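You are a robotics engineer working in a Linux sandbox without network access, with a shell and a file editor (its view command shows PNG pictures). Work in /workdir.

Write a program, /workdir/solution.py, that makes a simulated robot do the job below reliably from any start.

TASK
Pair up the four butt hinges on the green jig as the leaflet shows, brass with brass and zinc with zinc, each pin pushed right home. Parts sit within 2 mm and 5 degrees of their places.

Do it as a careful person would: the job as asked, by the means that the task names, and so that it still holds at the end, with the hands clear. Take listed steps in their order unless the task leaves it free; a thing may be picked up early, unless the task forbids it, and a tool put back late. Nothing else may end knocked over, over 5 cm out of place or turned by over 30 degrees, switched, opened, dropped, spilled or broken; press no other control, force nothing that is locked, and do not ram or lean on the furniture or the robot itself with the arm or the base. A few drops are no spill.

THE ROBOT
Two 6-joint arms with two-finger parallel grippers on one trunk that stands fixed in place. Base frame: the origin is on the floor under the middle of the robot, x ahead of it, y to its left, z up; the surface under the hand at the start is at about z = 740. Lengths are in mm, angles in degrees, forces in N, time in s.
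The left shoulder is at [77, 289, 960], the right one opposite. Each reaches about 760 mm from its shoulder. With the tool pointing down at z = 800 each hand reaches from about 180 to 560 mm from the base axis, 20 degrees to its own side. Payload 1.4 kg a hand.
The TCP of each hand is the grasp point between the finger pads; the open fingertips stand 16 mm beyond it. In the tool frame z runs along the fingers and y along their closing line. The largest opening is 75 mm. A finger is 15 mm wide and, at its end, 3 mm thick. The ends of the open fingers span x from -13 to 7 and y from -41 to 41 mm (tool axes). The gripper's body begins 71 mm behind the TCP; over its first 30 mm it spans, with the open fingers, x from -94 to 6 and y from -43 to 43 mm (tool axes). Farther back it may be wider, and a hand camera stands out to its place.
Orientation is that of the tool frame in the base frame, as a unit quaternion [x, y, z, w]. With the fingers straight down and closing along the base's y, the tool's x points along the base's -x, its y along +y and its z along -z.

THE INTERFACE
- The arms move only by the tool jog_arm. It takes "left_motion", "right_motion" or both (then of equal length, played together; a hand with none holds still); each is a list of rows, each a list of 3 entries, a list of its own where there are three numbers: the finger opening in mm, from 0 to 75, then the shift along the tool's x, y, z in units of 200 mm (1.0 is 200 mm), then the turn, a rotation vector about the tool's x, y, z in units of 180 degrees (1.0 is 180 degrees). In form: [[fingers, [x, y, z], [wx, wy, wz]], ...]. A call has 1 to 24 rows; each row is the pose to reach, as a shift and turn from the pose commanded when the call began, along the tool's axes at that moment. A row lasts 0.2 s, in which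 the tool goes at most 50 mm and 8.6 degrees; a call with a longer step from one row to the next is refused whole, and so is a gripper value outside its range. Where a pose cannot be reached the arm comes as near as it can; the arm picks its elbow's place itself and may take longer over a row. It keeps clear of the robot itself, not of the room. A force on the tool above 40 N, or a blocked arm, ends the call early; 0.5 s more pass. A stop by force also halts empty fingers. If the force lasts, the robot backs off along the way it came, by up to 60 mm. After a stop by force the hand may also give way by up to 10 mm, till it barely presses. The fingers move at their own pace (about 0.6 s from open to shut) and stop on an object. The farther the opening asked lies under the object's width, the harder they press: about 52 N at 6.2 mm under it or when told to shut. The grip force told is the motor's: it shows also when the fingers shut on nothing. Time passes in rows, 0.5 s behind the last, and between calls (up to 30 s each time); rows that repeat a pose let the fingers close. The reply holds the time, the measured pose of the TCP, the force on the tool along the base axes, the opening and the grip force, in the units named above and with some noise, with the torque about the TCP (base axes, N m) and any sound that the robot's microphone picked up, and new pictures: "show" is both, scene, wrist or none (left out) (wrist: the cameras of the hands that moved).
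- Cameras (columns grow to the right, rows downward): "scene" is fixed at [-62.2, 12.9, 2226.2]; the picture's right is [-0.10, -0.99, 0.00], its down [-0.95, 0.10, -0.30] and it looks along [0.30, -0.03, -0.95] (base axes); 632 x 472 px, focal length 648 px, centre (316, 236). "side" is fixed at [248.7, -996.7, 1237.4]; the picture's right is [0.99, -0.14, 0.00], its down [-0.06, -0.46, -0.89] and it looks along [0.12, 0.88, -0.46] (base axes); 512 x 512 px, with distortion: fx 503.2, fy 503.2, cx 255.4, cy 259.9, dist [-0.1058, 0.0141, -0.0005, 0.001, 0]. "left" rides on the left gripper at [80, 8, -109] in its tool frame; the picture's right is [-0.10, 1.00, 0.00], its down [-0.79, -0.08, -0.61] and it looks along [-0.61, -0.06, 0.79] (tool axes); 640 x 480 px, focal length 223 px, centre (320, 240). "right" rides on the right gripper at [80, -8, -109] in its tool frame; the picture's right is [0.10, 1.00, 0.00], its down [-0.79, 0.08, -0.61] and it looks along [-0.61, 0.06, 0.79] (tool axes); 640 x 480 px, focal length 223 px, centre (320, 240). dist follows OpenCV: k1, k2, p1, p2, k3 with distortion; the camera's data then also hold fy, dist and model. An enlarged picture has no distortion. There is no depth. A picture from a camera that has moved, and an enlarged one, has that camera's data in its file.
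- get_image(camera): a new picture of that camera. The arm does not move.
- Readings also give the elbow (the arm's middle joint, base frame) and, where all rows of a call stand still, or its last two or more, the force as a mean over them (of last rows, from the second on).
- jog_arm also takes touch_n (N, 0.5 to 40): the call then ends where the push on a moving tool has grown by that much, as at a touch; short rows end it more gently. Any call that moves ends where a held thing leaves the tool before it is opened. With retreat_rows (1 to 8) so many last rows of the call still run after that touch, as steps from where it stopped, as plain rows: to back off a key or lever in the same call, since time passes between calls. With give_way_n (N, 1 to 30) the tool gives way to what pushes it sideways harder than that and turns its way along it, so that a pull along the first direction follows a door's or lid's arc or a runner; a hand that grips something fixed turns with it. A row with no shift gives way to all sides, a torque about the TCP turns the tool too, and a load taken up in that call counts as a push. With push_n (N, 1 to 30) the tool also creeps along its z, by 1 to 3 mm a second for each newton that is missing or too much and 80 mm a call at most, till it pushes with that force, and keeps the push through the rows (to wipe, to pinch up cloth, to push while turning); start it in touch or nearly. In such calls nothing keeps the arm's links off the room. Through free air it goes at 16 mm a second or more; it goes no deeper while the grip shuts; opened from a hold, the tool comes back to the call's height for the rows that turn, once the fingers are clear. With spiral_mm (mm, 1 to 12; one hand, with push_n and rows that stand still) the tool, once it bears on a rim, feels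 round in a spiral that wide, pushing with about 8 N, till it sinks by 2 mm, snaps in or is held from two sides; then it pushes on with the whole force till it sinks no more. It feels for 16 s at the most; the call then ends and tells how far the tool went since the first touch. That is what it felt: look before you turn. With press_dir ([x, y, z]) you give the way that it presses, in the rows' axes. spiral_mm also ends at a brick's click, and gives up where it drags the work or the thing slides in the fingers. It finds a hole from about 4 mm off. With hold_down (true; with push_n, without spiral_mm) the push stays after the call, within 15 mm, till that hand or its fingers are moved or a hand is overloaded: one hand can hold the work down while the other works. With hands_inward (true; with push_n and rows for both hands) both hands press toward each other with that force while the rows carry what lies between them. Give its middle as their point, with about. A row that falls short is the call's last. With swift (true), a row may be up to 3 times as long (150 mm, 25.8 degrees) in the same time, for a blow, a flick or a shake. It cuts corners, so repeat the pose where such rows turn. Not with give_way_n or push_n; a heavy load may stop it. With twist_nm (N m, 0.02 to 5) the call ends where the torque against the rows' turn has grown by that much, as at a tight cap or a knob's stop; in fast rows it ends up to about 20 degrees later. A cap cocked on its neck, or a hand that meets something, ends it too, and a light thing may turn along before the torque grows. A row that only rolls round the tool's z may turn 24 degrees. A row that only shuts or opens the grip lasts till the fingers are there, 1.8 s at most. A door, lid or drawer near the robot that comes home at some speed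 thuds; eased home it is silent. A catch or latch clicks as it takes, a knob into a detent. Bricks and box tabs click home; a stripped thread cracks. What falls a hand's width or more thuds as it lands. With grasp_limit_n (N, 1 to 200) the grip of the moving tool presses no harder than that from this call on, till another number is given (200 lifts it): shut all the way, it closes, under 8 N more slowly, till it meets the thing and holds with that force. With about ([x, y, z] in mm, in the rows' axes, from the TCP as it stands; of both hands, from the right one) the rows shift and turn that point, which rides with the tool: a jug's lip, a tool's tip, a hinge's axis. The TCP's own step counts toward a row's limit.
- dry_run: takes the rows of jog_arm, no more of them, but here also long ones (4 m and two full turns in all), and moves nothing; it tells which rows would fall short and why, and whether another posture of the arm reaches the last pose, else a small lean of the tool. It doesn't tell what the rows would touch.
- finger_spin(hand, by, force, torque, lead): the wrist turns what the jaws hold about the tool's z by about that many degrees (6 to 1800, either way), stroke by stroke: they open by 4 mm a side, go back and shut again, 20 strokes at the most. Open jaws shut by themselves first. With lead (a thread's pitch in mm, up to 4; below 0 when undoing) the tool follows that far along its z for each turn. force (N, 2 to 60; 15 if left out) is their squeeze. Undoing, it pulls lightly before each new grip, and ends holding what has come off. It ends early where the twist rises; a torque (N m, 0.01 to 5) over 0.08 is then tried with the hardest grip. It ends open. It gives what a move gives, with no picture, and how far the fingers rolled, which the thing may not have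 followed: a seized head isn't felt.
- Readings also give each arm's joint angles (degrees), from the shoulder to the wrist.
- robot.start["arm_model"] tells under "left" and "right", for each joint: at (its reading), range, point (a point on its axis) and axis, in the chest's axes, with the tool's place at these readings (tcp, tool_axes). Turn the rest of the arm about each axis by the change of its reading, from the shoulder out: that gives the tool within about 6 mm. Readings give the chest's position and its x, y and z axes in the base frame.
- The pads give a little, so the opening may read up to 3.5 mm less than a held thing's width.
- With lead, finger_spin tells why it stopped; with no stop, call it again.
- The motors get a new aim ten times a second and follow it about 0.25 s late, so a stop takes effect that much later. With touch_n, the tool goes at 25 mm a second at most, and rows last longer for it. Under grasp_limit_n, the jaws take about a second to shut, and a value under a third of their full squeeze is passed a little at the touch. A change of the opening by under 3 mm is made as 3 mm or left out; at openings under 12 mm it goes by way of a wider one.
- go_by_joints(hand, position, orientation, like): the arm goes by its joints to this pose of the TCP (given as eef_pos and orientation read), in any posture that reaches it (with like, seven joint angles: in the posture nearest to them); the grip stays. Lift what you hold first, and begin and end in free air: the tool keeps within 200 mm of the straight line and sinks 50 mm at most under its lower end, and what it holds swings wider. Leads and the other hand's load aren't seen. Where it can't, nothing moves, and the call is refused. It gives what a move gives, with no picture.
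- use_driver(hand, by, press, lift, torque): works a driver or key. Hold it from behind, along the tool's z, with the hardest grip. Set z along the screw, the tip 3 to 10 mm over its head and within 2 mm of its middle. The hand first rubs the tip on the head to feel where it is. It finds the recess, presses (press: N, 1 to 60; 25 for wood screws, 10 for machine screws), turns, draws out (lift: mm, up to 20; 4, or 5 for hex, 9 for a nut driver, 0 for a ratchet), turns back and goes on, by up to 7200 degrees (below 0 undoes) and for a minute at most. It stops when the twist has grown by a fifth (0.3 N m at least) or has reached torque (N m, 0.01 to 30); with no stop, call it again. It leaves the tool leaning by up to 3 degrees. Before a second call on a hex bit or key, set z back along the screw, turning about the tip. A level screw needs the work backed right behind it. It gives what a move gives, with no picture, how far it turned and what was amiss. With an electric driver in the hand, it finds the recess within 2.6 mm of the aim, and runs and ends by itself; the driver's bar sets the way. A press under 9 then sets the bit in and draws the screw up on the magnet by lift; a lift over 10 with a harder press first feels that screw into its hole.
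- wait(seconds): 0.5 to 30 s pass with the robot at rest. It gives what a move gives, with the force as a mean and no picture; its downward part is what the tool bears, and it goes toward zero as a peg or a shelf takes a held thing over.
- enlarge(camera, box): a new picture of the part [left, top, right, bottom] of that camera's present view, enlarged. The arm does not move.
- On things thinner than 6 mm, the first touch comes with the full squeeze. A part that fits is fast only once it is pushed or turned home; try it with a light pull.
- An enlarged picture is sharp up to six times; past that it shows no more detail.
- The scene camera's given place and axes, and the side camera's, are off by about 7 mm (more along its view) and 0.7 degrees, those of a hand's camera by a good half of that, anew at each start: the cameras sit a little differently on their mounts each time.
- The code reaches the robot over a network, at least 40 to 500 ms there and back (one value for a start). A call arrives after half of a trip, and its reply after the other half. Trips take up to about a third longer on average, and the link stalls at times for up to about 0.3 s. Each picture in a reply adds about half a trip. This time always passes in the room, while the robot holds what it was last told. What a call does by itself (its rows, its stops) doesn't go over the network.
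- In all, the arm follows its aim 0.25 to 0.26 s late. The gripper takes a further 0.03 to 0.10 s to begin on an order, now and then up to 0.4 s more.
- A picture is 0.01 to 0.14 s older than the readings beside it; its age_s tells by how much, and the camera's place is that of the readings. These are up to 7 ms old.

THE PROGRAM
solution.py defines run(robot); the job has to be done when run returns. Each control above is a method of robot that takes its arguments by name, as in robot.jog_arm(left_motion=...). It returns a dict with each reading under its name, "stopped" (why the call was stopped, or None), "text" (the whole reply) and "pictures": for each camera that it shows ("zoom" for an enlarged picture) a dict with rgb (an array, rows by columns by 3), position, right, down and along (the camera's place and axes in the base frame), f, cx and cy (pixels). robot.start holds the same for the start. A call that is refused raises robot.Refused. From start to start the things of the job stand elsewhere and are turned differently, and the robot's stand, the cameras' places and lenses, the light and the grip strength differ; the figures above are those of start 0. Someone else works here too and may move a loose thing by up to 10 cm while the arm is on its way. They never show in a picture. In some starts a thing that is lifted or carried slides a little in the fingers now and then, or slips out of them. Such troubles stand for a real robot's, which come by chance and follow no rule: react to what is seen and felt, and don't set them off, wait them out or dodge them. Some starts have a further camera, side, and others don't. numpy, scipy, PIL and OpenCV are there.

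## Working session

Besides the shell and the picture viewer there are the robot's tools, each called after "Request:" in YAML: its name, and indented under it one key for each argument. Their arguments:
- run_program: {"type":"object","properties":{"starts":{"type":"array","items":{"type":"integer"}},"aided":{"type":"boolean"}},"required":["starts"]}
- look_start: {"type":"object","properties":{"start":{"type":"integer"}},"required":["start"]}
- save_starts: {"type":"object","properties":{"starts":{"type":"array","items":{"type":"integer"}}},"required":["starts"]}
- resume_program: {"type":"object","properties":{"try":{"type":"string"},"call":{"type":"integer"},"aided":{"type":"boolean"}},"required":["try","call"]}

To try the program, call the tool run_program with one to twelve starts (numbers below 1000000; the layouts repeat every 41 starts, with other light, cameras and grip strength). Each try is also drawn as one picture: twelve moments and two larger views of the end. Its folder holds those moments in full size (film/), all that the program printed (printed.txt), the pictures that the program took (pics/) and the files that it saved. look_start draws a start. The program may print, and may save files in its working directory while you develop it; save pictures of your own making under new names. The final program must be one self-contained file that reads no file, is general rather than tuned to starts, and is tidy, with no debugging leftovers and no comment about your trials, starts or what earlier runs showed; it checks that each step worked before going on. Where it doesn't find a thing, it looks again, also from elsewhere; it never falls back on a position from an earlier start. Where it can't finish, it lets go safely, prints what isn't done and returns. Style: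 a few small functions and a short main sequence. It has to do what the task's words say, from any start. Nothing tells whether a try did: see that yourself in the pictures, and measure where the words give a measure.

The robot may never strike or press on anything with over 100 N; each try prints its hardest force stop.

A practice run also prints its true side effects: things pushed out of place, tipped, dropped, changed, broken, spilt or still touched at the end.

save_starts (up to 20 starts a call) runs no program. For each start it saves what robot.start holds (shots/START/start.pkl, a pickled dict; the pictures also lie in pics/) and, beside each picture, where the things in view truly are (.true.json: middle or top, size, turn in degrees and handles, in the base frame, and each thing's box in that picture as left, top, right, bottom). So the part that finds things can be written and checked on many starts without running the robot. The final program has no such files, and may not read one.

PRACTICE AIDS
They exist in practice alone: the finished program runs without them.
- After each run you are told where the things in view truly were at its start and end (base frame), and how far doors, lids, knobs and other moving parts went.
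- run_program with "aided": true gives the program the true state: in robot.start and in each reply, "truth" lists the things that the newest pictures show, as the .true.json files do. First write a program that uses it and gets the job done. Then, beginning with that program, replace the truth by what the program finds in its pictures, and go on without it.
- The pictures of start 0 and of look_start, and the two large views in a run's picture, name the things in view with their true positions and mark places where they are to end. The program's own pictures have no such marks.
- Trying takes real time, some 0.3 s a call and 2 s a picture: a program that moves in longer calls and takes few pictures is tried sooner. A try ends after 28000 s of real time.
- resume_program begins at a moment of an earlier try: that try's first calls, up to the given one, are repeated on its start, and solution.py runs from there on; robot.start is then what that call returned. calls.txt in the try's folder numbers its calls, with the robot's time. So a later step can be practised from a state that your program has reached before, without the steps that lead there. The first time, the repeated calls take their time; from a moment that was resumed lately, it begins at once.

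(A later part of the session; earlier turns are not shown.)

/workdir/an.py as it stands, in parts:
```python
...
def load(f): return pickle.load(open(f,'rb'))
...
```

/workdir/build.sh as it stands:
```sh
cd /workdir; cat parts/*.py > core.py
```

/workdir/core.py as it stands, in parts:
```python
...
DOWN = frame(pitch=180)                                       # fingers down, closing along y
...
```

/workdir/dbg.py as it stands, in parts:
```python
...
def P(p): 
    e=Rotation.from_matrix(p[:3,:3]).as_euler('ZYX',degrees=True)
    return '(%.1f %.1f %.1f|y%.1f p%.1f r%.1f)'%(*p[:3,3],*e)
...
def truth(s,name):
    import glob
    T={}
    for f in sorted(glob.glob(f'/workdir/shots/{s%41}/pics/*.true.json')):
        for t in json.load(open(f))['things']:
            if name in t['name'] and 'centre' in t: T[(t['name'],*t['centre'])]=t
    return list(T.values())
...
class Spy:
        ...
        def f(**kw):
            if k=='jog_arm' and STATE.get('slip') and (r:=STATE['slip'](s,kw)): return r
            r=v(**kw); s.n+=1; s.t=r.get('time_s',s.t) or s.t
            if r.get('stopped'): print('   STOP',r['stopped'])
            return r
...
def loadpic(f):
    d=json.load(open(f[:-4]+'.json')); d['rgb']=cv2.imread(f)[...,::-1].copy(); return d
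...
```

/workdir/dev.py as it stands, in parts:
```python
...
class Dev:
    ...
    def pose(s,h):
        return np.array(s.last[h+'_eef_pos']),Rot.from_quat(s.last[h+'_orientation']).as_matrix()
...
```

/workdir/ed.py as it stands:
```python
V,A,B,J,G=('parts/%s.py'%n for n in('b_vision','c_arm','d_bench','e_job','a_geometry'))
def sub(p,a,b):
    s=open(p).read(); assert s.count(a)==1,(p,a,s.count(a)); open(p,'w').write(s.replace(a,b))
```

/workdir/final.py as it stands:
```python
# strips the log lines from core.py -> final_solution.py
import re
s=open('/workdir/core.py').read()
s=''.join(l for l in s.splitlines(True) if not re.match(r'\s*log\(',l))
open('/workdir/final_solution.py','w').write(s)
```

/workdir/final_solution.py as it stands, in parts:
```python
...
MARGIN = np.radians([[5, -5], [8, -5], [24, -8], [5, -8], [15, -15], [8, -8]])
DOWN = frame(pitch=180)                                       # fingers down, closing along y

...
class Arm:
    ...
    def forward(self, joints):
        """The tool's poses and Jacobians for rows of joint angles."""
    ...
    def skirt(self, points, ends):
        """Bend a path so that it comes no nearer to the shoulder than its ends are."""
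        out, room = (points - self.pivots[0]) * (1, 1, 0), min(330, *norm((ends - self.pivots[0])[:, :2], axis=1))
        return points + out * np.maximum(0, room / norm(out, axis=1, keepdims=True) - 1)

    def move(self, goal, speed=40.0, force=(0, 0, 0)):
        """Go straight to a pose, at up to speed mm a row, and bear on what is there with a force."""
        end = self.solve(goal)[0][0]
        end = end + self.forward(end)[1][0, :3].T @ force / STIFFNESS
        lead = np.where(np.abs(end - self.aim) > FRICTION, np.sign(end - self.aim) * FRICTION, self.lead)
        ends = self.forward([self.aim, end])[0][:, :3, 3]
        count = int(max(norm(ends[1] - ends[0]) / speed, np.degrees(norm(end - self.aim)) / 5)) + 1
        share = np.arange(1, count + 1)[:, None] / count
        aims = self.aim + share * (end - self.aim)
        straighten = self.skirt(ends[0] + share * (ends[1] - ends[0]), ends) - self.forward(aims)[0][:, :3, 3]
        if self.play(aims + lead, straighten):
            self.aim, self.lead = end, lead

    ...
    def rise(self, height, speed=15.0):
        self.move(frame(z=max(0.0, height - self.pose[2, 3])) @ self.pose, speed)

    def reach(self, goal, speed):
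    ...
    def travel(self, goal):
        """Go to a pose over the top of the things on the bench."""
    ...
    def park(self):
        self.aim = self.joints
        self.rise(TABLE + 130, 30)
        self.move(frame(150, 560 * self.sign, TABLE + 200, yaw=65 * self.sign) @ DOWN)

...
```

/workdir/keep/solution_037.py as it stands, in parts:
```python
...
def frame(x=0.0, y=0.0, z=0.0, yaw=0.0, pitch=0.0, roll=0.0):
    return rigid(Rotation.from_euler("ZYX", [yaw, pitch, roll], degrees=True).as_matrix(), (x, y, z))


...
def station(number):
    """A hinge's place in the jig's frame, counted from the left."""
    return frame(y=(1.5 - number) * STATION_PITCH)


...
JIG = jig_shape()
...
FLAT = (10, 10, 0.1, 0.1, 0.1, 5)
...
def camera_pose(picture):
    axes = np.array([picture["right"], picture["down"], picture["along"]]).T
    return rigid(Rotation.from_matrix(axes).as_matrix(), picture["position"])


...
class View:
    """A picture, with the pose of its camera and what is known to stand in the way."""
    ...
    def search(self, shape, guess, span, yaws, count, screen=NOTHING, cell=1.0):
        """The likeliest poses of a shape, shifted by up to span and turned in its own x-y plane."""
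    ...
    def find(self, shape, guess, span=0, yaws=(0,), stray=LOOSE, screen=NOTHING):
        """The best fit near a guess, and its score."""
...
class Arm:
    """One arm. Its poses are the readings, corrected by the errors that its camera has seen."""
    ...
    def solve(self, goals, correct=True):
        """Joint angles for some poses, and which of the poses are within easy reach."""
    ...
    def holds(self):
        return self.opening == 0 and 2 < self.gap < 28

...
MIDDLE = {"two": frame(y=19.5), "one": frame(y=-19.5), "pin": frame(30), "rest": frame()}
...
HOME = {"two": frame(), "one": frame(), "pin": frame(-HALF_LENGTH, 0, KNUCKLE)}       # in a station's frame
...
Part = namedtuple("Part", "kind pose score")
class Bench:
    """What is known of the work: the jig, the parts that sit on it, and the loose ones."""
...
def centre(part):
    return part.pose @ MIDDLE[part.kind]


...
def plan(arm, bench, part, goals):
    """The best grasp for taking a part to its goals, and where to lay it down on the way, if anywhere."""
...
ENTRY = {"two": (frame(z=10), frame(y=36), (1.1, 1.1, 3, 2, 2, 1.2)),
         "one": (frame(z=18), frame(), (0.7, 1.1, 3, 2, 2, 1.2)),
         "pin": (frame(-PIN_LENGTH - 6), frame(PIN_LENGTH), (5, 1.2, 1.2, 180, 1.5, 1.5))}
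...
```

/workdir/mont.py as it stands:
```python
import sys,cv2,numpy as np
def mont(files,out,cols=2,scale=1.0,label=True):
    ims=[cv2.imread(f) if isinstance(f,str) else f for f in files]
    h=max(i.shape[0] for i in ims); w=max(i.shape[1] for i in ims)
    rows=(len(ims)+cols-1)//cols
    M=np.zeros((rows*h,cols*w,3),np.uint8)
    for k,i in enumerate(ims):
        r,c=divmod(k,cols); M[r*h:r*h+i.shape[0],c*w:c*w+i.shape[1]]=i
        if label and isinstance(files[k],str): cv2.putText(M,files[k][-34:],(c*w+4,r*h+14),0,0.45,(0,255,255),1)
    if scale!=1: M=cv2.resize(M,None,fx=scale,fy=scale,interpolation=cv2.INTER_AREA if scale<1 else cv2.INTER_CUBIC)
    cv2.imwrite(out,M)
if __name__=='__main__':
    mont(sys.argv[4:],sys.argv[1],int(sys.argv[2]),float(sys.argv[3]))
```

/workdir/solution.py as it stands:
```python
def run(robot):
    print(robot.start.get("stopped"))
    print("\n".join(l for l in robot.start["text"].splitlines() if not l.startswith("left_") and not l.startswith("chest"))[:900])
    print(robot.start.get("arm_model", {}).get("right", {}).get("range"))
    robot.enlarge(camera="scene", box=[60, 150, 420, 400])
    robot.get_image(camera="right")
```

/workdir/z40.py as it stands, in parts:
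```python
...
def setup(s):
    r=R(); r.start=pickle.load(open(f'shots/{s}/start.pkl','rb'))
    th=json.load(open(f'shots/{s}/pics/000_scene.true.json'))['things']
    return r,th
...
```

Request:
resume_program:
  try: "038_start37"
  call: 115

```text
start 37: the program ran to its end; ended at 291 s after 2 calls; force stops 1, the hardest at 40 N; side effects: bh zinc2 left is still touched; picture: runs/039_start37/film.png
truly, at the start (base frame, mm): brass two-knuckle leaf middle [378.0, 243.0, 747.0], turned -104.0 degrees; brass one-knuckle leaf middle [298.0, 95.0, 747.0], turned 4.0 degrees; brass hinge pin middle [508.0, 269.0, 766.0], turned -96.0 degrees; brass two-knuckle leaf middle [377.0, 365.0, 747.0], turned -69.0 degrees; brass one-knuckle leaf middle [260.0, 256.0, 747.0], turned -179.0 degrees; brass hinge pin middle [503.0, 219.0, 766.0], turned -96.0 degrees; zinc two-knuckle leaf middle [398.0, -368.0, 747.0], turned -101.0 degrees; zinc one-knuckle leaf middle [277.0, -202.0, 747.0], turned -86.0 degrees; zinc hinge pin middle [514.0, -336.0, 766.0], turned -102.0 degrees; zinc two-knuckle leaf middle [512.0, -528.0, 747.0], turned 33.0 degrees; zinc one-knuckle leaf middle [328.0, -496.0, 747.0], turned -64.0 degrees; zinc hinge pin middle [504.0, -385.0, 766.0], turned -102.0 degrees; zinc pin rest middle [514.0, -361.0, 753.0], turned -102.0 degrees; brass pin rest middle [511.0, 244.0, 753.0], turned -96.0 degrees
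truly, at the end (base frame, mm): brass two-knuckle leaf middle [435.0, 128.0, 777.0], turned -90.0 degrees; brass one-knuckle leaf middle [298.0, 95.0, 747.0], turned 4.0 degrees; brass hinge pin middle [508.0, 269.0, 766.0], turned -96.0 degrees; brass two-knuckle leaf middle [435.0, 23.0, 777.0], turned -90.0 degrees; brass one-knuckle leaf middle [260.0, 256.0, 747.0], turned -179.0 degrees; brass hinge pin middle [503.0, 219.0, 766.0], turned -96.0 degrees; zinc two-knuckle leaf middle [435.0, -84.0, 777.0], turned -90.0 degrees; zinc one-knuckle leaf middle [277.0, -202.0, 747.0], turned -86.0 degrees; zinc hinge pin middle [514.0, -336.0, 766.0], turned -102.0 degrees; zinc two-knuckle leaf middle [501.0, -515.0, 747.0], turned -51.0 degrees; zinc one-knuckle leaf middle [328.0, -496.0, 747.0], turned -64.0 degrees; zinc hinge pin middle [504.0, -385.0, 766.0], turned -102.0 degrees; zinc pin rest middle [514.0, -361.0, 753.0], turned -102.0 degrees; parts tray middle [740.0, -500.0, 770.0], turned -90.0 degrees
None
time_s: 289.1
right_eef_pos: [538.4, -560.5, 803.8]
right_orientation: [0.71, 0.697, -0.035, 0.094]
right_contact_force: [-33.7, 18.7, 3.0]
right_moment: [-0.75, -0.96, 0.0]
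right_finger_gap: 28.1
right_grasp_force: 0.0
right_joint angles: [-30.5, 74.8, 0.0, 24.7, 71.1, 96.6, 60.0]
right_elbow: [297.1, -440.0, 1029.0]
right hand out of reach, approached as far as the arm can: row 11 (row 11: the arm can't take that pose from this posture; short by 4.0 mm and 6.0 degrees)
right joints allow a turn about the tool's z of: [50.0, 0.0]
stops so far: 1, the hardest at 40 N
[[-148.0, 173.0], [-88.0, 118.0], [0.0, 0.0], [2.0, 175.0], [-88.0, 88.0], [2.0, 178.0], [-118.0, 118.0]]
```

```bash
cd /workdir; cp keep/solution_037.py solution.py; ls runs/039_start37/pics; cd runs/039_start37/pics; python3 /workdir/mont.py /workdir/m.png 2 1.0 $(ls *.png | tail -2)
```

```text
143_zoom.json
143_zoom.png
144_right.json
144_right.png
```

View /workdir/m.png

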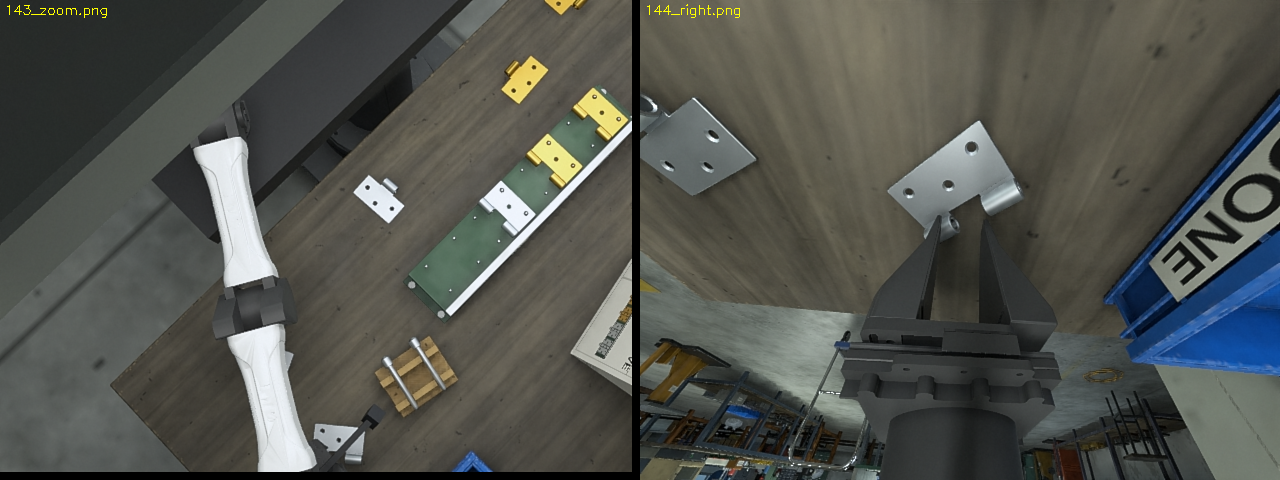

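Request:
save_starts:
  starts: [32,33,34,35,36,37,38,39,40]

```text
shots/32: start.pkl, pics/000_scene.true.json, pics/000_right.true.json, pics/000_left.true.json, pics/000_side.true.json
shots/33: start.pkl, pics/000_scene.true.json, pics/000_right.true.json, pics/000_left.true.json, pics/000_side.true.json
shots/34: start.pkl, pics/000_scene.true.json, pics/000_right.true.json, pics/000_left.true.json, pics/000_side.true.json
shots/35: start.pkl, pics/000_scene.true.json, pics/000_right.true.json, pics/000_left.true.json, pics/000_side.true.json
shots/36: start.pkl, pics/000_scene.true.json, pics/000_right.true.json, pics/000_left.true.json, pics/000_side.true.json
shots/37: start.pkl, pics/000_scene.true.json, pics/000_right.true.json, pics/000_left.true.json, pics/000_side.true.json
shots/38: start.pkl, pics/000_scene.true.json, pics/000_right.true.json, pics/000_left.true.json, pics/000_side.true.json
shots/39: start.pkl, pics/000_scene.true.json, pics/000_right.true.json, pics/000_left.true.json, pics/000_side.true.json
shots/40: start.pkl, pics/000_scene.true.json, pics/000_right.true.json, pics/000_left.true.json, pics/000_side.true.json
```

```bash
cd /workdir; python3 -c "
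import json
print([t['name'] for t in json.load(open('shots/4/pics/000_scene.true.json'))['things']][-4:], list(json.load(open('shots/4/pics/000_scene.true.json')).keys()))"; grep -l "plan(" z*.py | tr '\n' ' '; f=$(grep -l "plan(" z*.py | tail -1); cat $(ls -t $(grep -l "plan(" z*.py) | head -1) | head -50
```

```text
['zinc hinge pin', 'brass pin rest', 'zinc pin rest', 'butt hinge leaflet'] ['time_s', 'things']
z40.py z41.py z43.py # old vs new plans on the known layouts
import sys,importlib.util
from z40 import *
from multiprocessing import Pool
sp=importlib.util.spec_from_file_location('old','keep/solution_030.py'); old=importlib.util.module_from_spec(sp); sp.loader.exec_module(old)
def one(s):
    r,th=setup(s); out=[]
    pic=r.start['pictures']['scene']; v=View(pic,camera_pose(pic))
    st=v.search(JIG,frame(490,0,770),170,np.arange(-10,11),4,cell=2.0)
    jig,sc=max((v.find(JIG,x,stray=FLAT) for x in st),key=lambda f:f[1])
    jig=frame(round((jig[0,3]-35)/50)*50+35,round(jig[1,3]/50)*50,770)
    def part(t):
        kind='two' if 'two' in t['name'] else 'one' if 'one-' in t['name'] else 'pin'
        return Part(kind,frame(t['centre'][0],t['centre'][1],766 if kind=='pin' else 740,t['yaw']+90)@inv(MIDDLE[kind]),1)
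    lv=[t for t in th if 'knuckle' in t['name'] or 'hinge pin' in t['name']]
    pins=[t for t in th if 'hinge pin' in t['name']]
    if len(pins)<4: return []
    rests=[Part('rest',frame(*((np.add(a['centre'],b['centre'])/2)[:2]),740,a['yaw']+90)@frame(5),1) for a,b in (pins[:2],pins[2:])]
    for t in lv:
        p=part(t); res=[]
        for m in (old,core):
            arm=m.Arm(r,'right' if 'zinc' in t['name'] else 'left')
            b=m.Bench.__new__(m.Bench); b.jig=jig; b.missed=[]
            order=['two','one','pin']; b.fitted=set(product(order[:order.index(p.kind)],range(4)))
            b.loose=[q for q in (part(o) for o in lv if o is not t) if q.kind!='pin' and order.index(q.kind)>=order.index(p.kind)]+rests
            home=jig@station(0 if arm.sign>0 else 3)@HOME[p.kind]
            res.append(m.plan(arm,b,p,[home,home@ENTRY[p.kind][0]]))
        if not np.allclose(res[0][0],res[1][0]) or (res[0][1] is None)!=(res[1][1] is None): out.append(f'{s} {p.kind} {centre(p)[:2,3].round()} {fmt(res[0])} -> {fmt(L[-1][1])}')
    return out
if __name__=='__main__':
    with Pool(2) as P_: res=sum(P_.map(one,range(32)),[])
    print(len(res)); print('\n'.join(res[:40]))
```

```bash
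cd /workdir; sed -n 1,14p z40.py | cut -c1-200; cat > z57.py <<'E'
# elbow angle at the top of the lift in the plans of all layouts: kept program vs core
import sys,importlib.util,types
from dbg import *
from multiprocessing import Pool
core.log=lambda *a,**k:None
sp=importlib.util.spec_from_file_location('old','keep/solution_037.py'); old=importlib.util.module_from_spec(sp); sp.loader.exec_module(old)
def one(s):
    r=types.SimpleNamespace(start=pickle.load(open(f'shots/{s}/start.pkl','rb'))); out=[]
    pic=r.start['pictures']['scene']; v=View(pic,camera_pose(pic))
    st=v.search(JIG,frame(490,0,770),170,np.arange(-10,11),4,cell=2.0)
    jig,sc=max((v.find(JIG,x,stray=FLAT) for x in st),key=lambda f:f[1])
    jig=frame(round((jig[0,3]-35)/50)*50+35,round(jig[1,3]/50)*50,770)
    def part(t):
        kind='two' if 'two' in t['name'] else 'one' if 'one-' in t['name'] else 'pin'
        return Part(kind,frame(t['centre'][0],t['centre'][1],766 if kind=='pin' else 740,t['yaw']+90)@inv(MIDDLE[kind]),1)
    lv=truth(s,'knuckle')+truth(s,'hinge pin')
    rests=[Part('rest',frame(*np.mean([p['centre'] for p in ps],0)[:2],740,ps[0]['yaw']+90)@frame(5),1) for ps in (truth(s,m+' hinge pin') for m in('brass','zinc'))]
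    for t in lv:
        res=[]
        for m in (old,core):
            p=part(t); arm=m.Arm(r,'right' if 'zinc' in t['name'] else 'left')
            b=m.Bench.__new__(m.Bench); b.jig=jig; b.missed=[]
            order=['two','one','pin']; b.fitted=set(product(order[:order.index(p.kind)],range(4)))
            b.loose=[q for q in (part(o) for o in lv if o is not t) if q.kind!='pin' and order.index(q.kind)>=order.index(p.kind)]+rests
            home=jig@station(0 if arm.sign>0 else 3)@HOME[p.kind]; tools=[]; holds=[]
            for _ in range(4):
                hold,lay=m.plan(arm,b,p,[home,home@ENTRY[p.kind][0]]); tools.append(p.pose@hold); holds.append(hold)
                if lay is None: break
                tools.append(lay@hold); p=p._replace(pose=lay)
            res.append((np.degrees(arm.solve(frame(z=60)@np.array(tools))[0][:,2]).min(),holds))
        out.append((s,p.kind,centre(part(t))[:2,3].round().tolist(),res))
    return out
if __name__=='__main__':
    with Pool(2) as P_: R=sum(P_.map(one,range(41)),[])
    for k in(0,1): print('elbow',np.percentile([r[3][k][0] for r in R],[0,1,2,5,10,50]).round(),'regrasps',np.bincount([len(r[3][k][1]) for r in R]))
    same=lambda a,b:len(a)==len(b) and np.allclose(a,b)
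    print(len(R),'changed',sum(not same(r[3][0][1],r[3][1][1]) for r in R))
    for r in sorted(R,key=lambda r:r[3][0][0])[:14]: print(r[:3],*['%.0f %s'%(e,[int(round(np.degrees(np.arccos(-h[2,2])))) for h in hs]) for e,hs in r[3]])
E
time python3 z57.py
```

```text
# offline: plan for leaves moved anywhere within 100 mm of their places
import sys,pickle,time
from dbg import *
core.log=lambda *a,**k: L.append(a)
L=[]
class R: pass
def setup(s):
    r=R(); r.start=pickle.load(open(f'shots/{s}/start.pkl','rb'))
    th=json.load(open(f'shots/{s}/pics/000_scene.true.json'))['things']
    return r,th
if __name__=='__main__':
    r,th=setup(0)
    print([(t['name'],t['centre'],t['size'],t['yaw']) for t in th if 'leaf' not in t['name'] or 'leaflet' in t['name']])
    arm=Arm(r,'right'); b=Bench.__new__(Bench); b.jig=frame(485,100,770); b.fitted={('two',0),('two',1)}; b.loose=[]; b.missed=[]
elbow [32. 36. 40. 47. 53. 95.] regrasps [  0 415  77]
elbow [32. 36. 40. 47. 53. 95.] regrasps [  0 415  77]
492 changed 0
(21, 'pin', [745.0, 188.0]) 32 [41] 32 [41]
(12, 'pin', [613.0, -264.0]) 34 [10] 34 [10]
(21, 'pin', [722.0, 143.0]) 34 [40] 34 [40]
(2, 'pin', [730.0, 281.0]) 34 [40] 34 [40]
(5, 'pin', [657.0, 408.0]) 35 [30] 35 [30]
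(16, 'pin', [618.0, 123.0]) 36 [25] 36 [25]
(12, 'pin', [612.0, -314.0]) 36 [10] 36 [10]
(2, 'pin', [712.0, 328.0]) 37 [35] 37 [35]
(28, 'pin', [671.0, 394.0]) 38 [30] 38 [30]
(18, 'pin', [657.0, -214.0]) 38 [25] 38 [25]
(11, 'pin', [602.0, -98.0]) 40 [25] 40 [25]
(38, 'pin', [647.0, 254.0]) 40 [20, 10] 40 [20, 10]
(28, 'pin', [689.0, 440.0]) 40 [35] 40 [35]
(20, 'two', [506.0, 572.0]) 41 [12] 41 [12]
real	6m27.026s
user	11m59.753s
sys	0m0.698s
```

```bash
cd /workdir; cat > solution.py <<'E'
def run(robot):
    print(robot.start.get("stopped"))
    print("\n".join(l for l in robot.start["text"].splitlines() if not l.startswith("left_") and not l.startswith("chest"))[:900])
E
cat > z58.py <<'E'
import types
from dbg import *
r=types.SimpleNamespace(start=pickle.load(open('shots/37/start.pkl','rb'))); arm=Arm(r,'right')
for n in (125,128,132,136,150):
    p=camera_pose(loadpic(f'runs/038_start37/pics/{n}_zoom.png'))@inv(arm.mount)
    print(n,P(p@inv(DOWN)),np.degrees(arm.solve(p)[0][0]).round(),[np.degrees(arm.solve(frame(z=z-p[2,3])@p)[0][0][2]).round() for z in(760,805,820,870)])
E
python3 z58.py
```

```text
125 (541.8 -534.7 800.8|y-55.6 p-18.7 r1.1) [-26.  62.  51.  50.  98.  29.] [np.float64(54.0), np.float64(50.0), np.float64(48.0), np.float64(36.0)]
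128 (541.1 -542.8 781.3|y-55.4 p-19.5 r0.5) [-26.  64.  52.  47.  99.  28.] [np.float64(54.0), np.float64(49.0), np.float64(47.0), np.float64(35.0)]
132 (537.2 -541.2 814.0|y-55.5 p-18.4 r-0.5) [-26.  63.  47.  55.  99.  28.] [np.float64(52.0), np.float64(48.0), np.float64(46.0), np.float64(33.0)]
136 (503.0 -554.8 776.8|y-138.6 p-15.4 r1.6) [-30.  67.  46.  70. 105. 109.] [np.float64(48.0), np.float64(43.0), np.float64(40.0), np.float64(13.0)]
150 (533.6 -515.2 812.7|y44.3 p-12.7 r-10.3) [-22.  54.  65.  47.  83. -65.] [np.float64(68.0), np.float64(65.0), np.float64(64.0), np.float64(56.0)]
```

Request:
resume_program:
  try: "038_start37"
  call: 114

```text
start 37: the program ran to its end; ended at 286 s after 0 calls; force stops 1, the hardest at 40 N; side effects: none; picture: runs/041_start37/film.png
truly, at the start (base frame, mm): brass two-knuckle leaf middle [378.0, 243.0, 747.0], turned -104.0 degrees; brass one-knuckle leaf middle [298.0, 95.0, 747.0], turned 4.0 degrees; brass hinge pin middle [508.0, 269.0, 766.0], turned -96.0 degrees; brass two-knuckle leaf middle [377.0, 365.0, 747.0], turned -69.0 degrees; brass one-knuckle leaf middle [260.0, 256.0, 747.0], turned -179.0 degrees; brass hinge pin middle [503.0, 219.0, 766.0], turned -96.0 degrees; zinc two-knuckle leaf middle [398.0, -368.0, 747.0], turned -101.0 degrees; zinc one-knuckle leaf middle [277.0, -202.0, 747.0], turned -86.0 degrees; zinc hinge pin middle [514.0, -336.0, 766.0], turned -102.0 degrees; zinc two-knuckle leaf middle [512.0, -528.0, 747.0], turned 33.0 degrees; zinc one-knuckle leaf middle [328.0, -496.0, 747.0], turned -64.0 degrees; zinc hinge pin middle [504.0, -385.0, 766.0], turned -102.0 degrees; zinc pin rest middle [514.0, -361.0, 753.0], turned -102.0 degrees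; brass pin rest middle [511.0, 244.0, 753.0], turned -96.0 degrees
truly, at the end (base frame, mm): brass two-knuckle leaf middle [435.0, 128.0, 777.0], turned -90.0 degrees; brass one-knuckle leaf middle [298.0, 95.0, 747.0], turned 4.0 degrees; brass hinge pin middle [508.0, 269.0, 766.0], turned -96.0 degrees; brass two-knuckle leaf middle [435.0, 23.0, 777.0], turned -90.0 degrees; brass one-knuckle leaf middle [260.0, 256.0, 747.0], turned -179.0 degrees; brass hinge pin middle [503.0, 219.0, 766.0], turned -96.0 degrees; zinc two-knuckle leaf middle [435.0, -84.0, 777.0], turned -90.0 degrees; zinc one-knuckle leaf middle [277.0, -202.0, 747.0], turned -86.0 degrees; zinc hinge pin middle [514.0, -336.0, 766.0], turned -102.0 degrees; zinc two-knuckle leaf middle [501.0, -514.0, 747.0], turned -51.0 degrees; zinc one-knuckle leaf middle [328.0, -496.0, 747.0], turned -64.0 degrees; zinc hinge pin middle [504.0, -385.0, 766.0], turned -102.0 degrees; zinc pin rest middle [514.0, -361.0, 753.0], turned -102.0 degrees; parts tray middle [740.0, -500.0, 770.0], turned -90.0 degrees
None
time_s: 285.9
right_eef_pos: [492.6, -552.5, 817.5]
right_orientation: [0.926, 0.349, -0.129, 0.055]
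right_contact_force: [-3.0, 2.5, -2.4]
right_moment: [0.02, -0.06, 0.01]
right_finger_gap: 28.1
right_grasp_force: 0.0
right_joint angles: [-29.8, 62.7, 0.0, 45.0, 76.9, 105.4, 109.6]
right_elbow: [281.1, -427.0, 1081.0]
right joints allow a turn about the tool's z of: [0.0, -20.0]
stops so far: 1, the hardest at 40 N
```

```bash
cd /workdir; cat > solution.py <<'E'
import sys; sys.path.insert(0,'/workdir')
from dbg import *
def run(robot):
    for turn in (-15,-30,-60,-90,-170):
        print(turn, robot.dry_run(right_motion=[[28,[0,0,0],[0,0,turn/180]]])["text"][:260].replace("\n"," "))
    for k in range(12):
        r=robot.jog_arm(right_motion=[[28,[0,0,0],[0,0,-a/180]] for a in (5,10)])
        print(np.round(r["right_eef_pos"]), np.round(r["right_joint angles"]), np.round(r["right_contact_force"]), r["stopped"], [l[:150] for l in r["text"].splitlines() if l.startswith("right hand") or l.startswith("right joints")])
E
```

```text
(no output)
```

Request:
resume_program:
  try: "038_start37"
  call: 114

```text
start 37: the program ran to its end; ended at 303 s after 17 calls; force stops 9, the hardest at 40 N; side effects: none; picture: runs/042_start37/film.png
truly, at the start (base frame, mm): brass two-knuckle leaf middle [378.0, 243.0, 747.0], turned -104.0 degrees; brass one-knuckle leaf middle [298.0, 95.0, 747.0], turned 4.0 degrees; brass hinge pin middle [508.0, 269.0, 766.0], turned -96.0 degrees; brass two-knuckle leaf middle [377.0, 365.0, 747.0], turned -69.0 degrees; brass one-knuckle leaf middle [260.0, 256.0, 747.0], turned -179.0 degrees; brass hinge pin middle [503.0, 219.0, 766.0], turned -96.0 degrees; zinc two-knuckle leaf middle [398.0, -368.0, 747.0], turned -101.0 degrees; zinc one-knuckle leaf middle [277.0, -202.0, 747.0], turned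 -86.0 degrees; zinc hinge pin middle [514.0, -336.0, 766.0], turned -102.0 degrees; zinc two-knuckle leaf middle [512.0, -528.0, 747.0], turned 33.0 degrees; zinc one-knuckle leaf middle [328.0, -496.0, 747.0], turned -64.0 degrees; zinc hinge pin middle [504.0, -385.0, 766.0], turned -102.0 degrees; zinc pin rest middle [514.0, -361.0, 753.0], turned -102.0 degrees; brass pin rest middle [511.0, 244.0, 753.0], turned -96.0 degrees
truly, at the end (base frame, mm): brass two-knuckle leaf middle [435.0, 128.0, 777.0], turned -90.0 degrees; brass one-knuckle leaf middle [298.0, 95.0, 747.0], turned 4.0 degrees; brass hinge pin middle [508.0, 269.0, 766.0], turned -96.0 degrees; brass two-knuckle leaf middle [435.0, 23.0, 777.0], turned -90.0 degrees; brass one-knuckle leaf middle [260.0, 256.0, 747.0], turned -179.0 degrees; brass hinge pin middle [503.0, 219.0, 766.0], turned -96.0 degrees; zinc two-knuckle leaf middle [435.0, -84.0, 777.0], turned -90.0 degrees; zinc one-knuckle leaf middle [277.0, -202.0, 747.0], turned -86.0 degrees; zinc hinge pin middle [514.0, -336.0, 766.0], turned -102.0 degrees; zinc two-knuckle leaf middle [495.0, -504.0, 747.0], turned -62.0 degrees; zinc one-knuckle leaf middle [328.0, -496.0, 747.0], turned -64.0 degrees; zinc hinge pin middle [504.0, -385.0, 766.0], turned -102.0 degrees; zinc pin rest middle [514.0, -361.0, 753.0], turned -102.0 degrees; parts tray middle [740.0, -500.0, 770.0], turned -90.0 degrees
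   0.  28.  70. 105.  71.] [10. -5. -2.] stopped in row 2 (right hand): the force on the tool passed its limit at 40 N (the readings are from after the stop); the commanded pose is now the measured one ["right joints allow a turn about the tool's z of: [40.0, 0.0]"]
[ 515. -567.  775.] [-30.  77.   0.  26.  73. 105.  64.] [ 4. -2. -1.] stopped in row 2 (right hand): the force on the tool passed its limit at 40 N (the readings are from after the stop); the commanded pose is now the measured one ["right joints allow a turn about the tool's z of: [50.0, 0.0]"]
[ 514. -566.  777.] [-30.  76.   0.  27.  72. 105.  60.] [ 1. -0.  2.] stopped in row 2 (right hand): the force on the tool passed its limit at 40 N (the readings are from after the stop); the commanded pose is now the measured one ["right hand out of reach, approached as far as the arm can: row 2 (row 2: the arm can't take that pose from this posture; short by 1.0 mm and 4.0 degre", "right joints allow a turn about the tool's z of: [50.0, 0.0]"]
[ 508. -566.  769.] [-30.  78.   0.  26.  72. 105.  54.] [-3.  2.  3.] stopped in row 2 (right hand): the force on the tool passed its limit at 40 N (the readings are from after the stop); the commanded pose is now the measured one ["right joints allow a turn about the tool's z of: [60.0, 0.0]"]
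[ 502. -565.  765.] [-30.  78.   0.  26.  72. 105.  48.] [-4.  2.  2.] stopped in row 2 (right hand): the force on the tool passed its limit at 40 N (the readings are from after the stop); the commanded pose is now the measured one ["right joints allow a turn about the tool's z of: [70.0, 0.0]"]
[ 500. -565.  768.] [-29.  78.   0.  27.  72. 106.  44.] [-0. -1.  3.] stopped in row 2 (right hand): the force on the tool passed its limit at 40 N (the readings are from after the stop); the commanded pose is now the measured one ["right joints allow a turn about the tool's z of: [70.0, 0.0]"]
[ 496. -565.  766.] [-29.  78.   0.  26.  72. 106.  39.] [ 6. -4.  1.] stopped in row 2 (right hand): the force on the tool passed its limit at 40 N (the readings are from after the stop); the commanded pose is now the measured one ["right joints allow a turn about the tool's z of: [80.0, 0.0]"]
[ 491. -564.  766.] [-29.  78.   0.  26.  73. 106.  35.] [ 9. -5.  1.] stopped in row 2 (right hand): the force on the tool passed its limit at 40 N (the readings are from after the stop); the commanded pose is now the measured one ["right joints allow a turn about the tool's z of: [80.0, 0.0]"]
```

```bash
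cd /workdir; cp keep/solution_037.py solution.py; cut -c1-330 runs/042_start37/printed.txt | head -11; python3 - <<'E'
import pickle,numpy as np
np.set_printoptions(suppress=True,precision=2)
m=pickle.load(open('shots/37/start.pkl','rb'))['arm_model']['right']
for k,v in m.items(): print(k,np.array(v).tolist())
E
```

```text
-15 every row is in reach
-30 right hand would fall short: row 1 (row 1: joint 4 at its end (1 is at the shoulder); short by 2.0 mm and 4.0 degrees; no clear posture reaches the last pose from here; it does with the tool turned by [7.0, -13.0, 2.0] degrees about the base axes)
-60 right hand would fall short: row 1 (row 1: joint 4 at its end (1 is at the shoulder); short by 2.0 mm and 35.0 degrees; no clear posture reaches the last pose from here; it does with the tool turned by [3.0, -14.0, 2.0] degrees about the base axes)
-90 right hand would fall short: row 1 (row 1: joint 4 at its end (1 is at the shoulder); short by 2.0 mm and 63.0 degrees; no clear posture reaches the last pose from here; it does with the tool turned by [-1.0, -15.0, 3.0] degrees about the base axes)
-170 right hand would fall short: row 1 (row 1: joint 4 at its end (1 is at the shoulder); short by 2.0 mm and 145.0 degrees; no clear posture reaches the last pose from here; it does with the tool turned by [-13.0, -7.0, 4.0] degrees about the base axes)
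[ 500. -557.  831.] [-30.  65.   0.  38.  79. 105. 100.] [-10.   6.  -2.] None ["right joints allow a turn about the tool's z of: [10.0, -10.0]"]
[ 532. -576.  836.] [-30.  70.   0.  28.  76. 106.  90.] [-11.   6.  -3.] None ["right joints allow a turn about the tool's z of: [20.0, 0.0]"]
[ 536. -579.  817.] [-30.  73.   0.  26.  74. 106.  82.] [-8.  5. -4.] None ["right joints allow a turn about the tool's z of: [30.0, 0.0]"]
[ 530. -575.  792.] [-30.  74.   0.  28.  71. 105.  78.] [-2.  0. -3.] stopped in row 2 (right hand): the force on the tool passed its limit at 40 N (the readings are from after the stop); the commanded pose is now the measured one ['right hand out of reach, approached as far as the arm can: row 2 (row 2: joint 4 at its end (1 i
[ 526. -573.  785.] [-30.  75.   0.  28.  70. 105.  71.] [10. -5. -2.] stopped in row 2 (right hand): the force on the tool passed its limit at 40 N (the readings are from after the stop); the commanded pose is now the measured one ["right joints allow a turn about the tool's z of: [40.0, 0.0]"]
[ 515. -567.  775.] [-30.  77.   0.  26.  73. 105.  64.] [ 4. -2. -1.] stopped in row 2 (right hand): the force on the tool passed its limit at 40 N (the readings are from after the stop); the commanded pose is now the measured one ["right joints allow a turn about the tool's z of: [50.0, 0.0]"]
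at [5.81, 16.45, 0.0, 87.45, 75.38, 89.44, 5.72]
range [[-148.0, 173.0], [-88.0, 118.0], [0.0, 0.0], [2.0, 175.0], [-88.0, 88.0], [2.0, 178.0], [-118.0, 118.0]]
point [[60.0, -300.0, -40.9], [79.9, -298.0, 0.0], [79.9, -298.0, 0.0], [154.2, -290.4, 253.2], [405.2, -264.9, 252.6], [445.4, -260.8, 179.1], [406.5, -264.4, 143.3]]
axis [[0.0, 0.0, 1.0], [-0.1012, 0.9949, 0.0], [0.0, 0.0, 0.0], [-0.1012, 0.9949, 0.0], [-0.1012, 0.9949, 0.0], [-0.9948, -0.1011, -0.0126], [0.0116, 0.0111, -0.9999]]
slides [False, False, False, False, False, False, False]
tcp [364.0, -263.0, 11.8]
tool_axes [[-0.9999, -0.0015, -0.0116], [-0.0016, 0.9999, 0.011], [0.0116, 0.0111, -0.9999]]
```

```bash
cd /workdir; python3 - <<'E'
from ed import *
sub(A,'''        return points + out * np.maximum(0, room / norm(out, axis=1, keepdims=True) - 1)

''','''        return points + out * np.maximum(0, room / norm(out, axis=1, keepdims=True) - 1)

    def straightening(self, aims):
        """The shifts that bring rows of joint angles onto a straight path, as far as the elbow stays bent on it."""
        poses = self.forward(aims)[0]
        points = poses[:, :3, 3].copy()
        shifts = self.skirt(np.linspace(points[0], points[-1], len(points)), points[[0, -1]]) - points
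        for share in (1, 0.5, 0):
            poses[:, :3, 3] = points + share * shifts
            if self.solve(poses, correct=False)[0][:, 2].min() > min(BENT, aims[:, 2].min() - 0.04):
                break
        return share * shifts

''')
sub(A,'''        share = np.arange(1, count + 1)[:, None] / count
        aims = self.aim + share * (end - self.aim)
        straighten = self.skirt(ends[0] + share * (ends[1] - ends[0]), ends) - self.forward(aims)[0][:, :3, 3]
        if self.play(aims + lead, straighten):
''','''        aims = np.linspace(self.aim, end, count + 1)
        if self.play(aims[1:] + lead, self.straightening(aims)[1:]):
''')
sub(A,'''        self.move(frame(z=max(0.0, height - self.pose[2, 3])) @ self.pose, speed)
''','''        """Go up to a height, or as far toward it as the arm reaches."""
        goals = [frame(z=up) @ self.pose for up in np.linspace(0, max(0.0, height - self.pose[2, 3]), 12)]
        within = self.solve(goals[1:])[0][:, 2] > (self.limits + MARGIN)[2, 0]
        self.move(goals[np.cumprod(within).sum()], speed)
''')
sub(A,'''DOWN = frame(pitch=180)  ''','''BENT = np.radians(35)                                         # a straighter elbow turns friction into great forces
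DOWN = frame(pitch=180)  ''')
E
sh build.sh; python3 final.py; python3 lint.py final_solution.py; cat > z59.py <<'E'
# all planned free-air moves, old and new: least elbow angle on the commanded path, and how the paths differ
import sys,importlib.util,types,os
from dbg import *
from multiprocessing import Pool
core.log=lambda *a,**k:None
sp=importlib.util.spec_from_file_location('old','keep/solution_037.py'); old=importlib.util.module_from_spec(sp); sp.loader.exec_module(old)
def start(s): return types.SimpleNamespace(start=pickle.load(open(f'shots/{s}/start.pkl','rb')))
def plans(s):
    r=start(s); out=[]
    pic=r.start['pictures']['scene']; v=View(pic,camera_pose(pic))
    st=v.search(JIG,frame(490,0,770),170,np.arange(-10,11),4,cell=2.0)
    jig,sc=max((v.find(JIG,x,stray=FLAT) for x in st),key=lambda f:f[1])
    jig=frame(round((jig[0,3]-35)/50)*50+35,round(jig[1,3]/50)*50,770)
    def part(t):
        kind='two' if 'two' in t['name'] else 'one' if 'one-' in t['name'] else 'pin'
        return Part(kind,frame(t['centre'][0],t['centre'][1],766 if kind=='pin' else 740,t['yaw']+90)@inv(MIDDLE[kind]),1)
    lv=truth(s,'knuckle')+truth(s,'hinge pin')
    rests=[Part('rest',frame(*np.mean([p['centre'] for p in ps],0)[:2],740,ps[0]['yaw']+90)@frame(5),1) for ps in (truth(s,m+' hinge pin') for m in('brass','zinc'))]
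    for t in lv:
        p=part(t); arm=Arm(r,'right' if 'zinc' in t['name'] else 'left')
        b=Bench.__new__(Bench); b.jig=jig; b.missed=[]
        order=['two','one','pin']; b.fitted=set(product(order[:order.index(p.kind)],range(4)))
        b.loose=[q for q in (part(o) for o in lv if o is not t) if q.kind!='pin' and order.index(q.kind)>=order.index(p.kind)]+rests
        home=jig@station(0 if arm.sign>0 else 3)@HOME[p.kind]; tools=[]
        for _ in range(4):
            hold,lay=plan(arm,b,p,[home,home@ENTRY[p.kind][0]]); tools.append(p.pose@hold)
            if lay is None: break
            tools.append(lay@hold); p=p._replace(pose=lay)
        out.append((s,arm.side,p.kind,tools,home@(frame(-93) if p.kind=='pin' else frame(z=40))@hold))
    return out
def fly(m,s,side,tools,end,abort):
    arm=m.Arm(start(s),side); rows=[]
    def play(aims,straighten=0.0):
        g=arm.forward(aims)[0]; g[:,:3,3]+=straighten; rows.extend(g); arm.pose=g[-1]; arm.joints=aims[-1]; return True
    arm.play=play; arm.reply={'stopped':None}; arm.park(); rows.clear()
    for t in tools[:1] if abort else tools: arm.travel(frame(z=45)@t)
    if not abort: arm.travel(end)
    arm.park(); rows=np.array(rows); j=arm.solve(rows,correct=False)[0]
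    return np.degrees(j[:,2]).min(),norm((arm.forward(j)[0]-rows)[:,:3,3],axis=1).max(),rows
def both(c):
    s,side,kind,tools,end=c
    return [[fly(m,s,side,tools,end,ab) for m in(old,core)] for ab in(0,1)]
if __name__=='__main__':
    with Pool(2) as P_:
        if not os.path.exists('plans.pkl'): pickle.dump(sum(P_.map(plans,range(41)),[]),open('plans.pkl','wb'))
        C=pickle.load(open('plans.pkl','rb')); R=P_.map(both,C)
    for ab in(0,1):
        print('abort' if ab else 'whole',[np.percentile([r[ab][k][0] for r in R],[0,1,2,5,50]).round().tolist() for k in(0,1)],'miss',[round(max(r[ab][k][1] for r in R),1) for k in(0,1)])
        ch=[(c,r[ab]) for c,r in zip(C,R) if r[ab][0][2].shape!=r[ab][1][2].shape or np.abs(r[ab][0][2]-r[ab][1][2]).max()>1e-3]
        print(' changed',len(ch))
        for c,(a,b) in ch[:14]: print('  ',c[:3],len(c[3]),c[3][0][:2,3].round(),'elbow %.0f -> %.0f'%(a[0],b[0]),'lowest %.0f -> %.0f'%(a[2][:,2,3].min(),b[2][:,2,3].min()),'moved %.0f'%max(norm(a[2][:,:3,3]-p,axis=1).min() for p in b[2][:,:3,3]))
E
time python3 z59.py
```

```text
undefined set()
whole [[2.0, 23.0, 34.0, 40.0, 72.0], [28.0, 36.0, 38.0, 41.0, 72.0]] miss [np.float64(78.7), np.float64(0.0)]
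 changed 6
   (2, 'right', 'two') 3 [ 535. -495.] elbow 2 -> 44 lowest 795 -> 795 moved 39
   (13, 'right', 'two') 3 [ 569. -501.] elbow 2 -> 41 lowest 795 -> 795 moved 41
   (15, 'right', 'two') 3 [ 473. -563.] elbow 2 -> 42 lowest 795 -> 795 moved 15
   (18, 'left', 'one') 3 [473. 535.] elbow 2 -> 48 lowest 795 -> 795 moved 20
   (33, 'right', 'two') 3 [ 539. -467.] elbow 25 -> 47 lowest 795 -> 795 moved 20
   (37, 'right', 'two') 3 [ 539. -534.] elbow 2 -> 43 lowest 795 -> 795 moved 21
abort [[14.0, 22.0, 26.0, 37.0, 90.0], [26.0, 26.0, 27.0, 37.0, 90.0]] miss [np.float64(0.0), np.float64(0.0)]
 changed 12
   (2, 'left', 'pin') 1 [671. 312.] elbow 22 -> 28 lowest 817 -> 817 moved 12
   (2, 'left', 'pin') 1 [689. 265.] elbow 14 -> 26 lowest 816 -> 816 moved 15
   (5, 'left', 'pin') 1 [619. 430.] elbow 19 -> 26 lowest 817 -> 817 moved 16
   (12, 'right', 'pin') 1 [ 571. -263.] elbow 26 -> 26 lowest 794 -> 817 moved 38
   (12, 'right', 'pin') 1 [ 570. -313.] elbow 40 -> 27 lowest 817 -> 817 moved 18
   (13, 'right', 'two') 3 [ 569. -501.] elbow 24 -> 28 lowest 795 -> 795 moved 7
   (16, 'left', 'pin') 1 [579. 104.] elbow 19 -> 27 lowest 817 -> 817 moved 15
   (18, 'right', 'pin') 1 [ 616. -200.] elbow 23 -> 26 lowest 817 -> 817 moved 5
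   (20, 'left', 'two') 1 [504. 600.] elbow 20 -> 29 lowest 795 -> 795 moved 13
   (21, 'left', 'pin') 1 [704. 205.] elbow 22 -> 27 lowest 816 -> 816 moved 23
   (21, 'left', 'pin') 1 [682. 162.] elbow 15 -> 26 lowest 816 -> 816 moved 16
   (28, 'left', 'pin') 1 [631. 410.] elbow 23 -> 26 lowest 817 -> 817 moved 11
real	4m53.222s
user	9m11.467s
sys	0m1.587s
```

```bash
cd /workdir; cp final_solution.py keep/solution_043.py; cp final_solution.py solution.py; diff keep/solution_037.py solution.py; awk 'length>120' solution.py | wc -l; ls runs | grep -c "start41[0-9][0-9]$"
```

```text
442a443
> BENT = np.radians(35)                                         # a straighter elbow turns friction into great forces
537a539,549
>     def straightening(self, aims):
>         """The shifts that bring rows of joint angles onto a straight path, as far as the elbow stays bent on it."""
>         poses = self.forward(aims)[0]
>         points = poses[:, :3, 3].copy()
>         shifts = self.skirt(np.linspace(points[0], points[-1], len(points)), points[[0, -1]]) - points
>         for share in (1, 0.5, 0):
>             poses[:, :3, 3] = points + share * shifts
>             if self.solve(poses, correct=False)[0][:, 2].min() > min(BENT, aims[:, 2].min() - 0.04):
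>                 break
>         return share * shifts
> 
545,548c557,558
<         share = np.arange(1, count + 1)[:, None] / count
<         aims = self.aim + share * (end - self.aim)
<         straighten = self.skirt(ends[0] + share * (ends[1] - ends[0]), ends) - self.forward(aims)[0][:, :3, 3]
<         if self.play(aims + lead, straighten):
---
>         aims = np.linspace(self.aim, end, count + 1)
>         if self.play(aims[1:] + lead, self.straightening(aims)[1:]):
578c588,591
<         self.move(frame(z=max(0.0, height - self.pose[2, 3])) @ self.pose, speed)
---
>         """Go up to a height, or as far toward it as the arm reaches."""
>         goals = [frame(z=up) @ self.pose for up in np.linspace(0, max(0.0, height - self.pose[2, 3]), 12)]
>         within = self.solve(goals[1:])[0][:, 2] > (self.limits + MARGIN)[2, 0]
>         self.move(goals[np.cumprod(within).sum()], speed)
0
0
```

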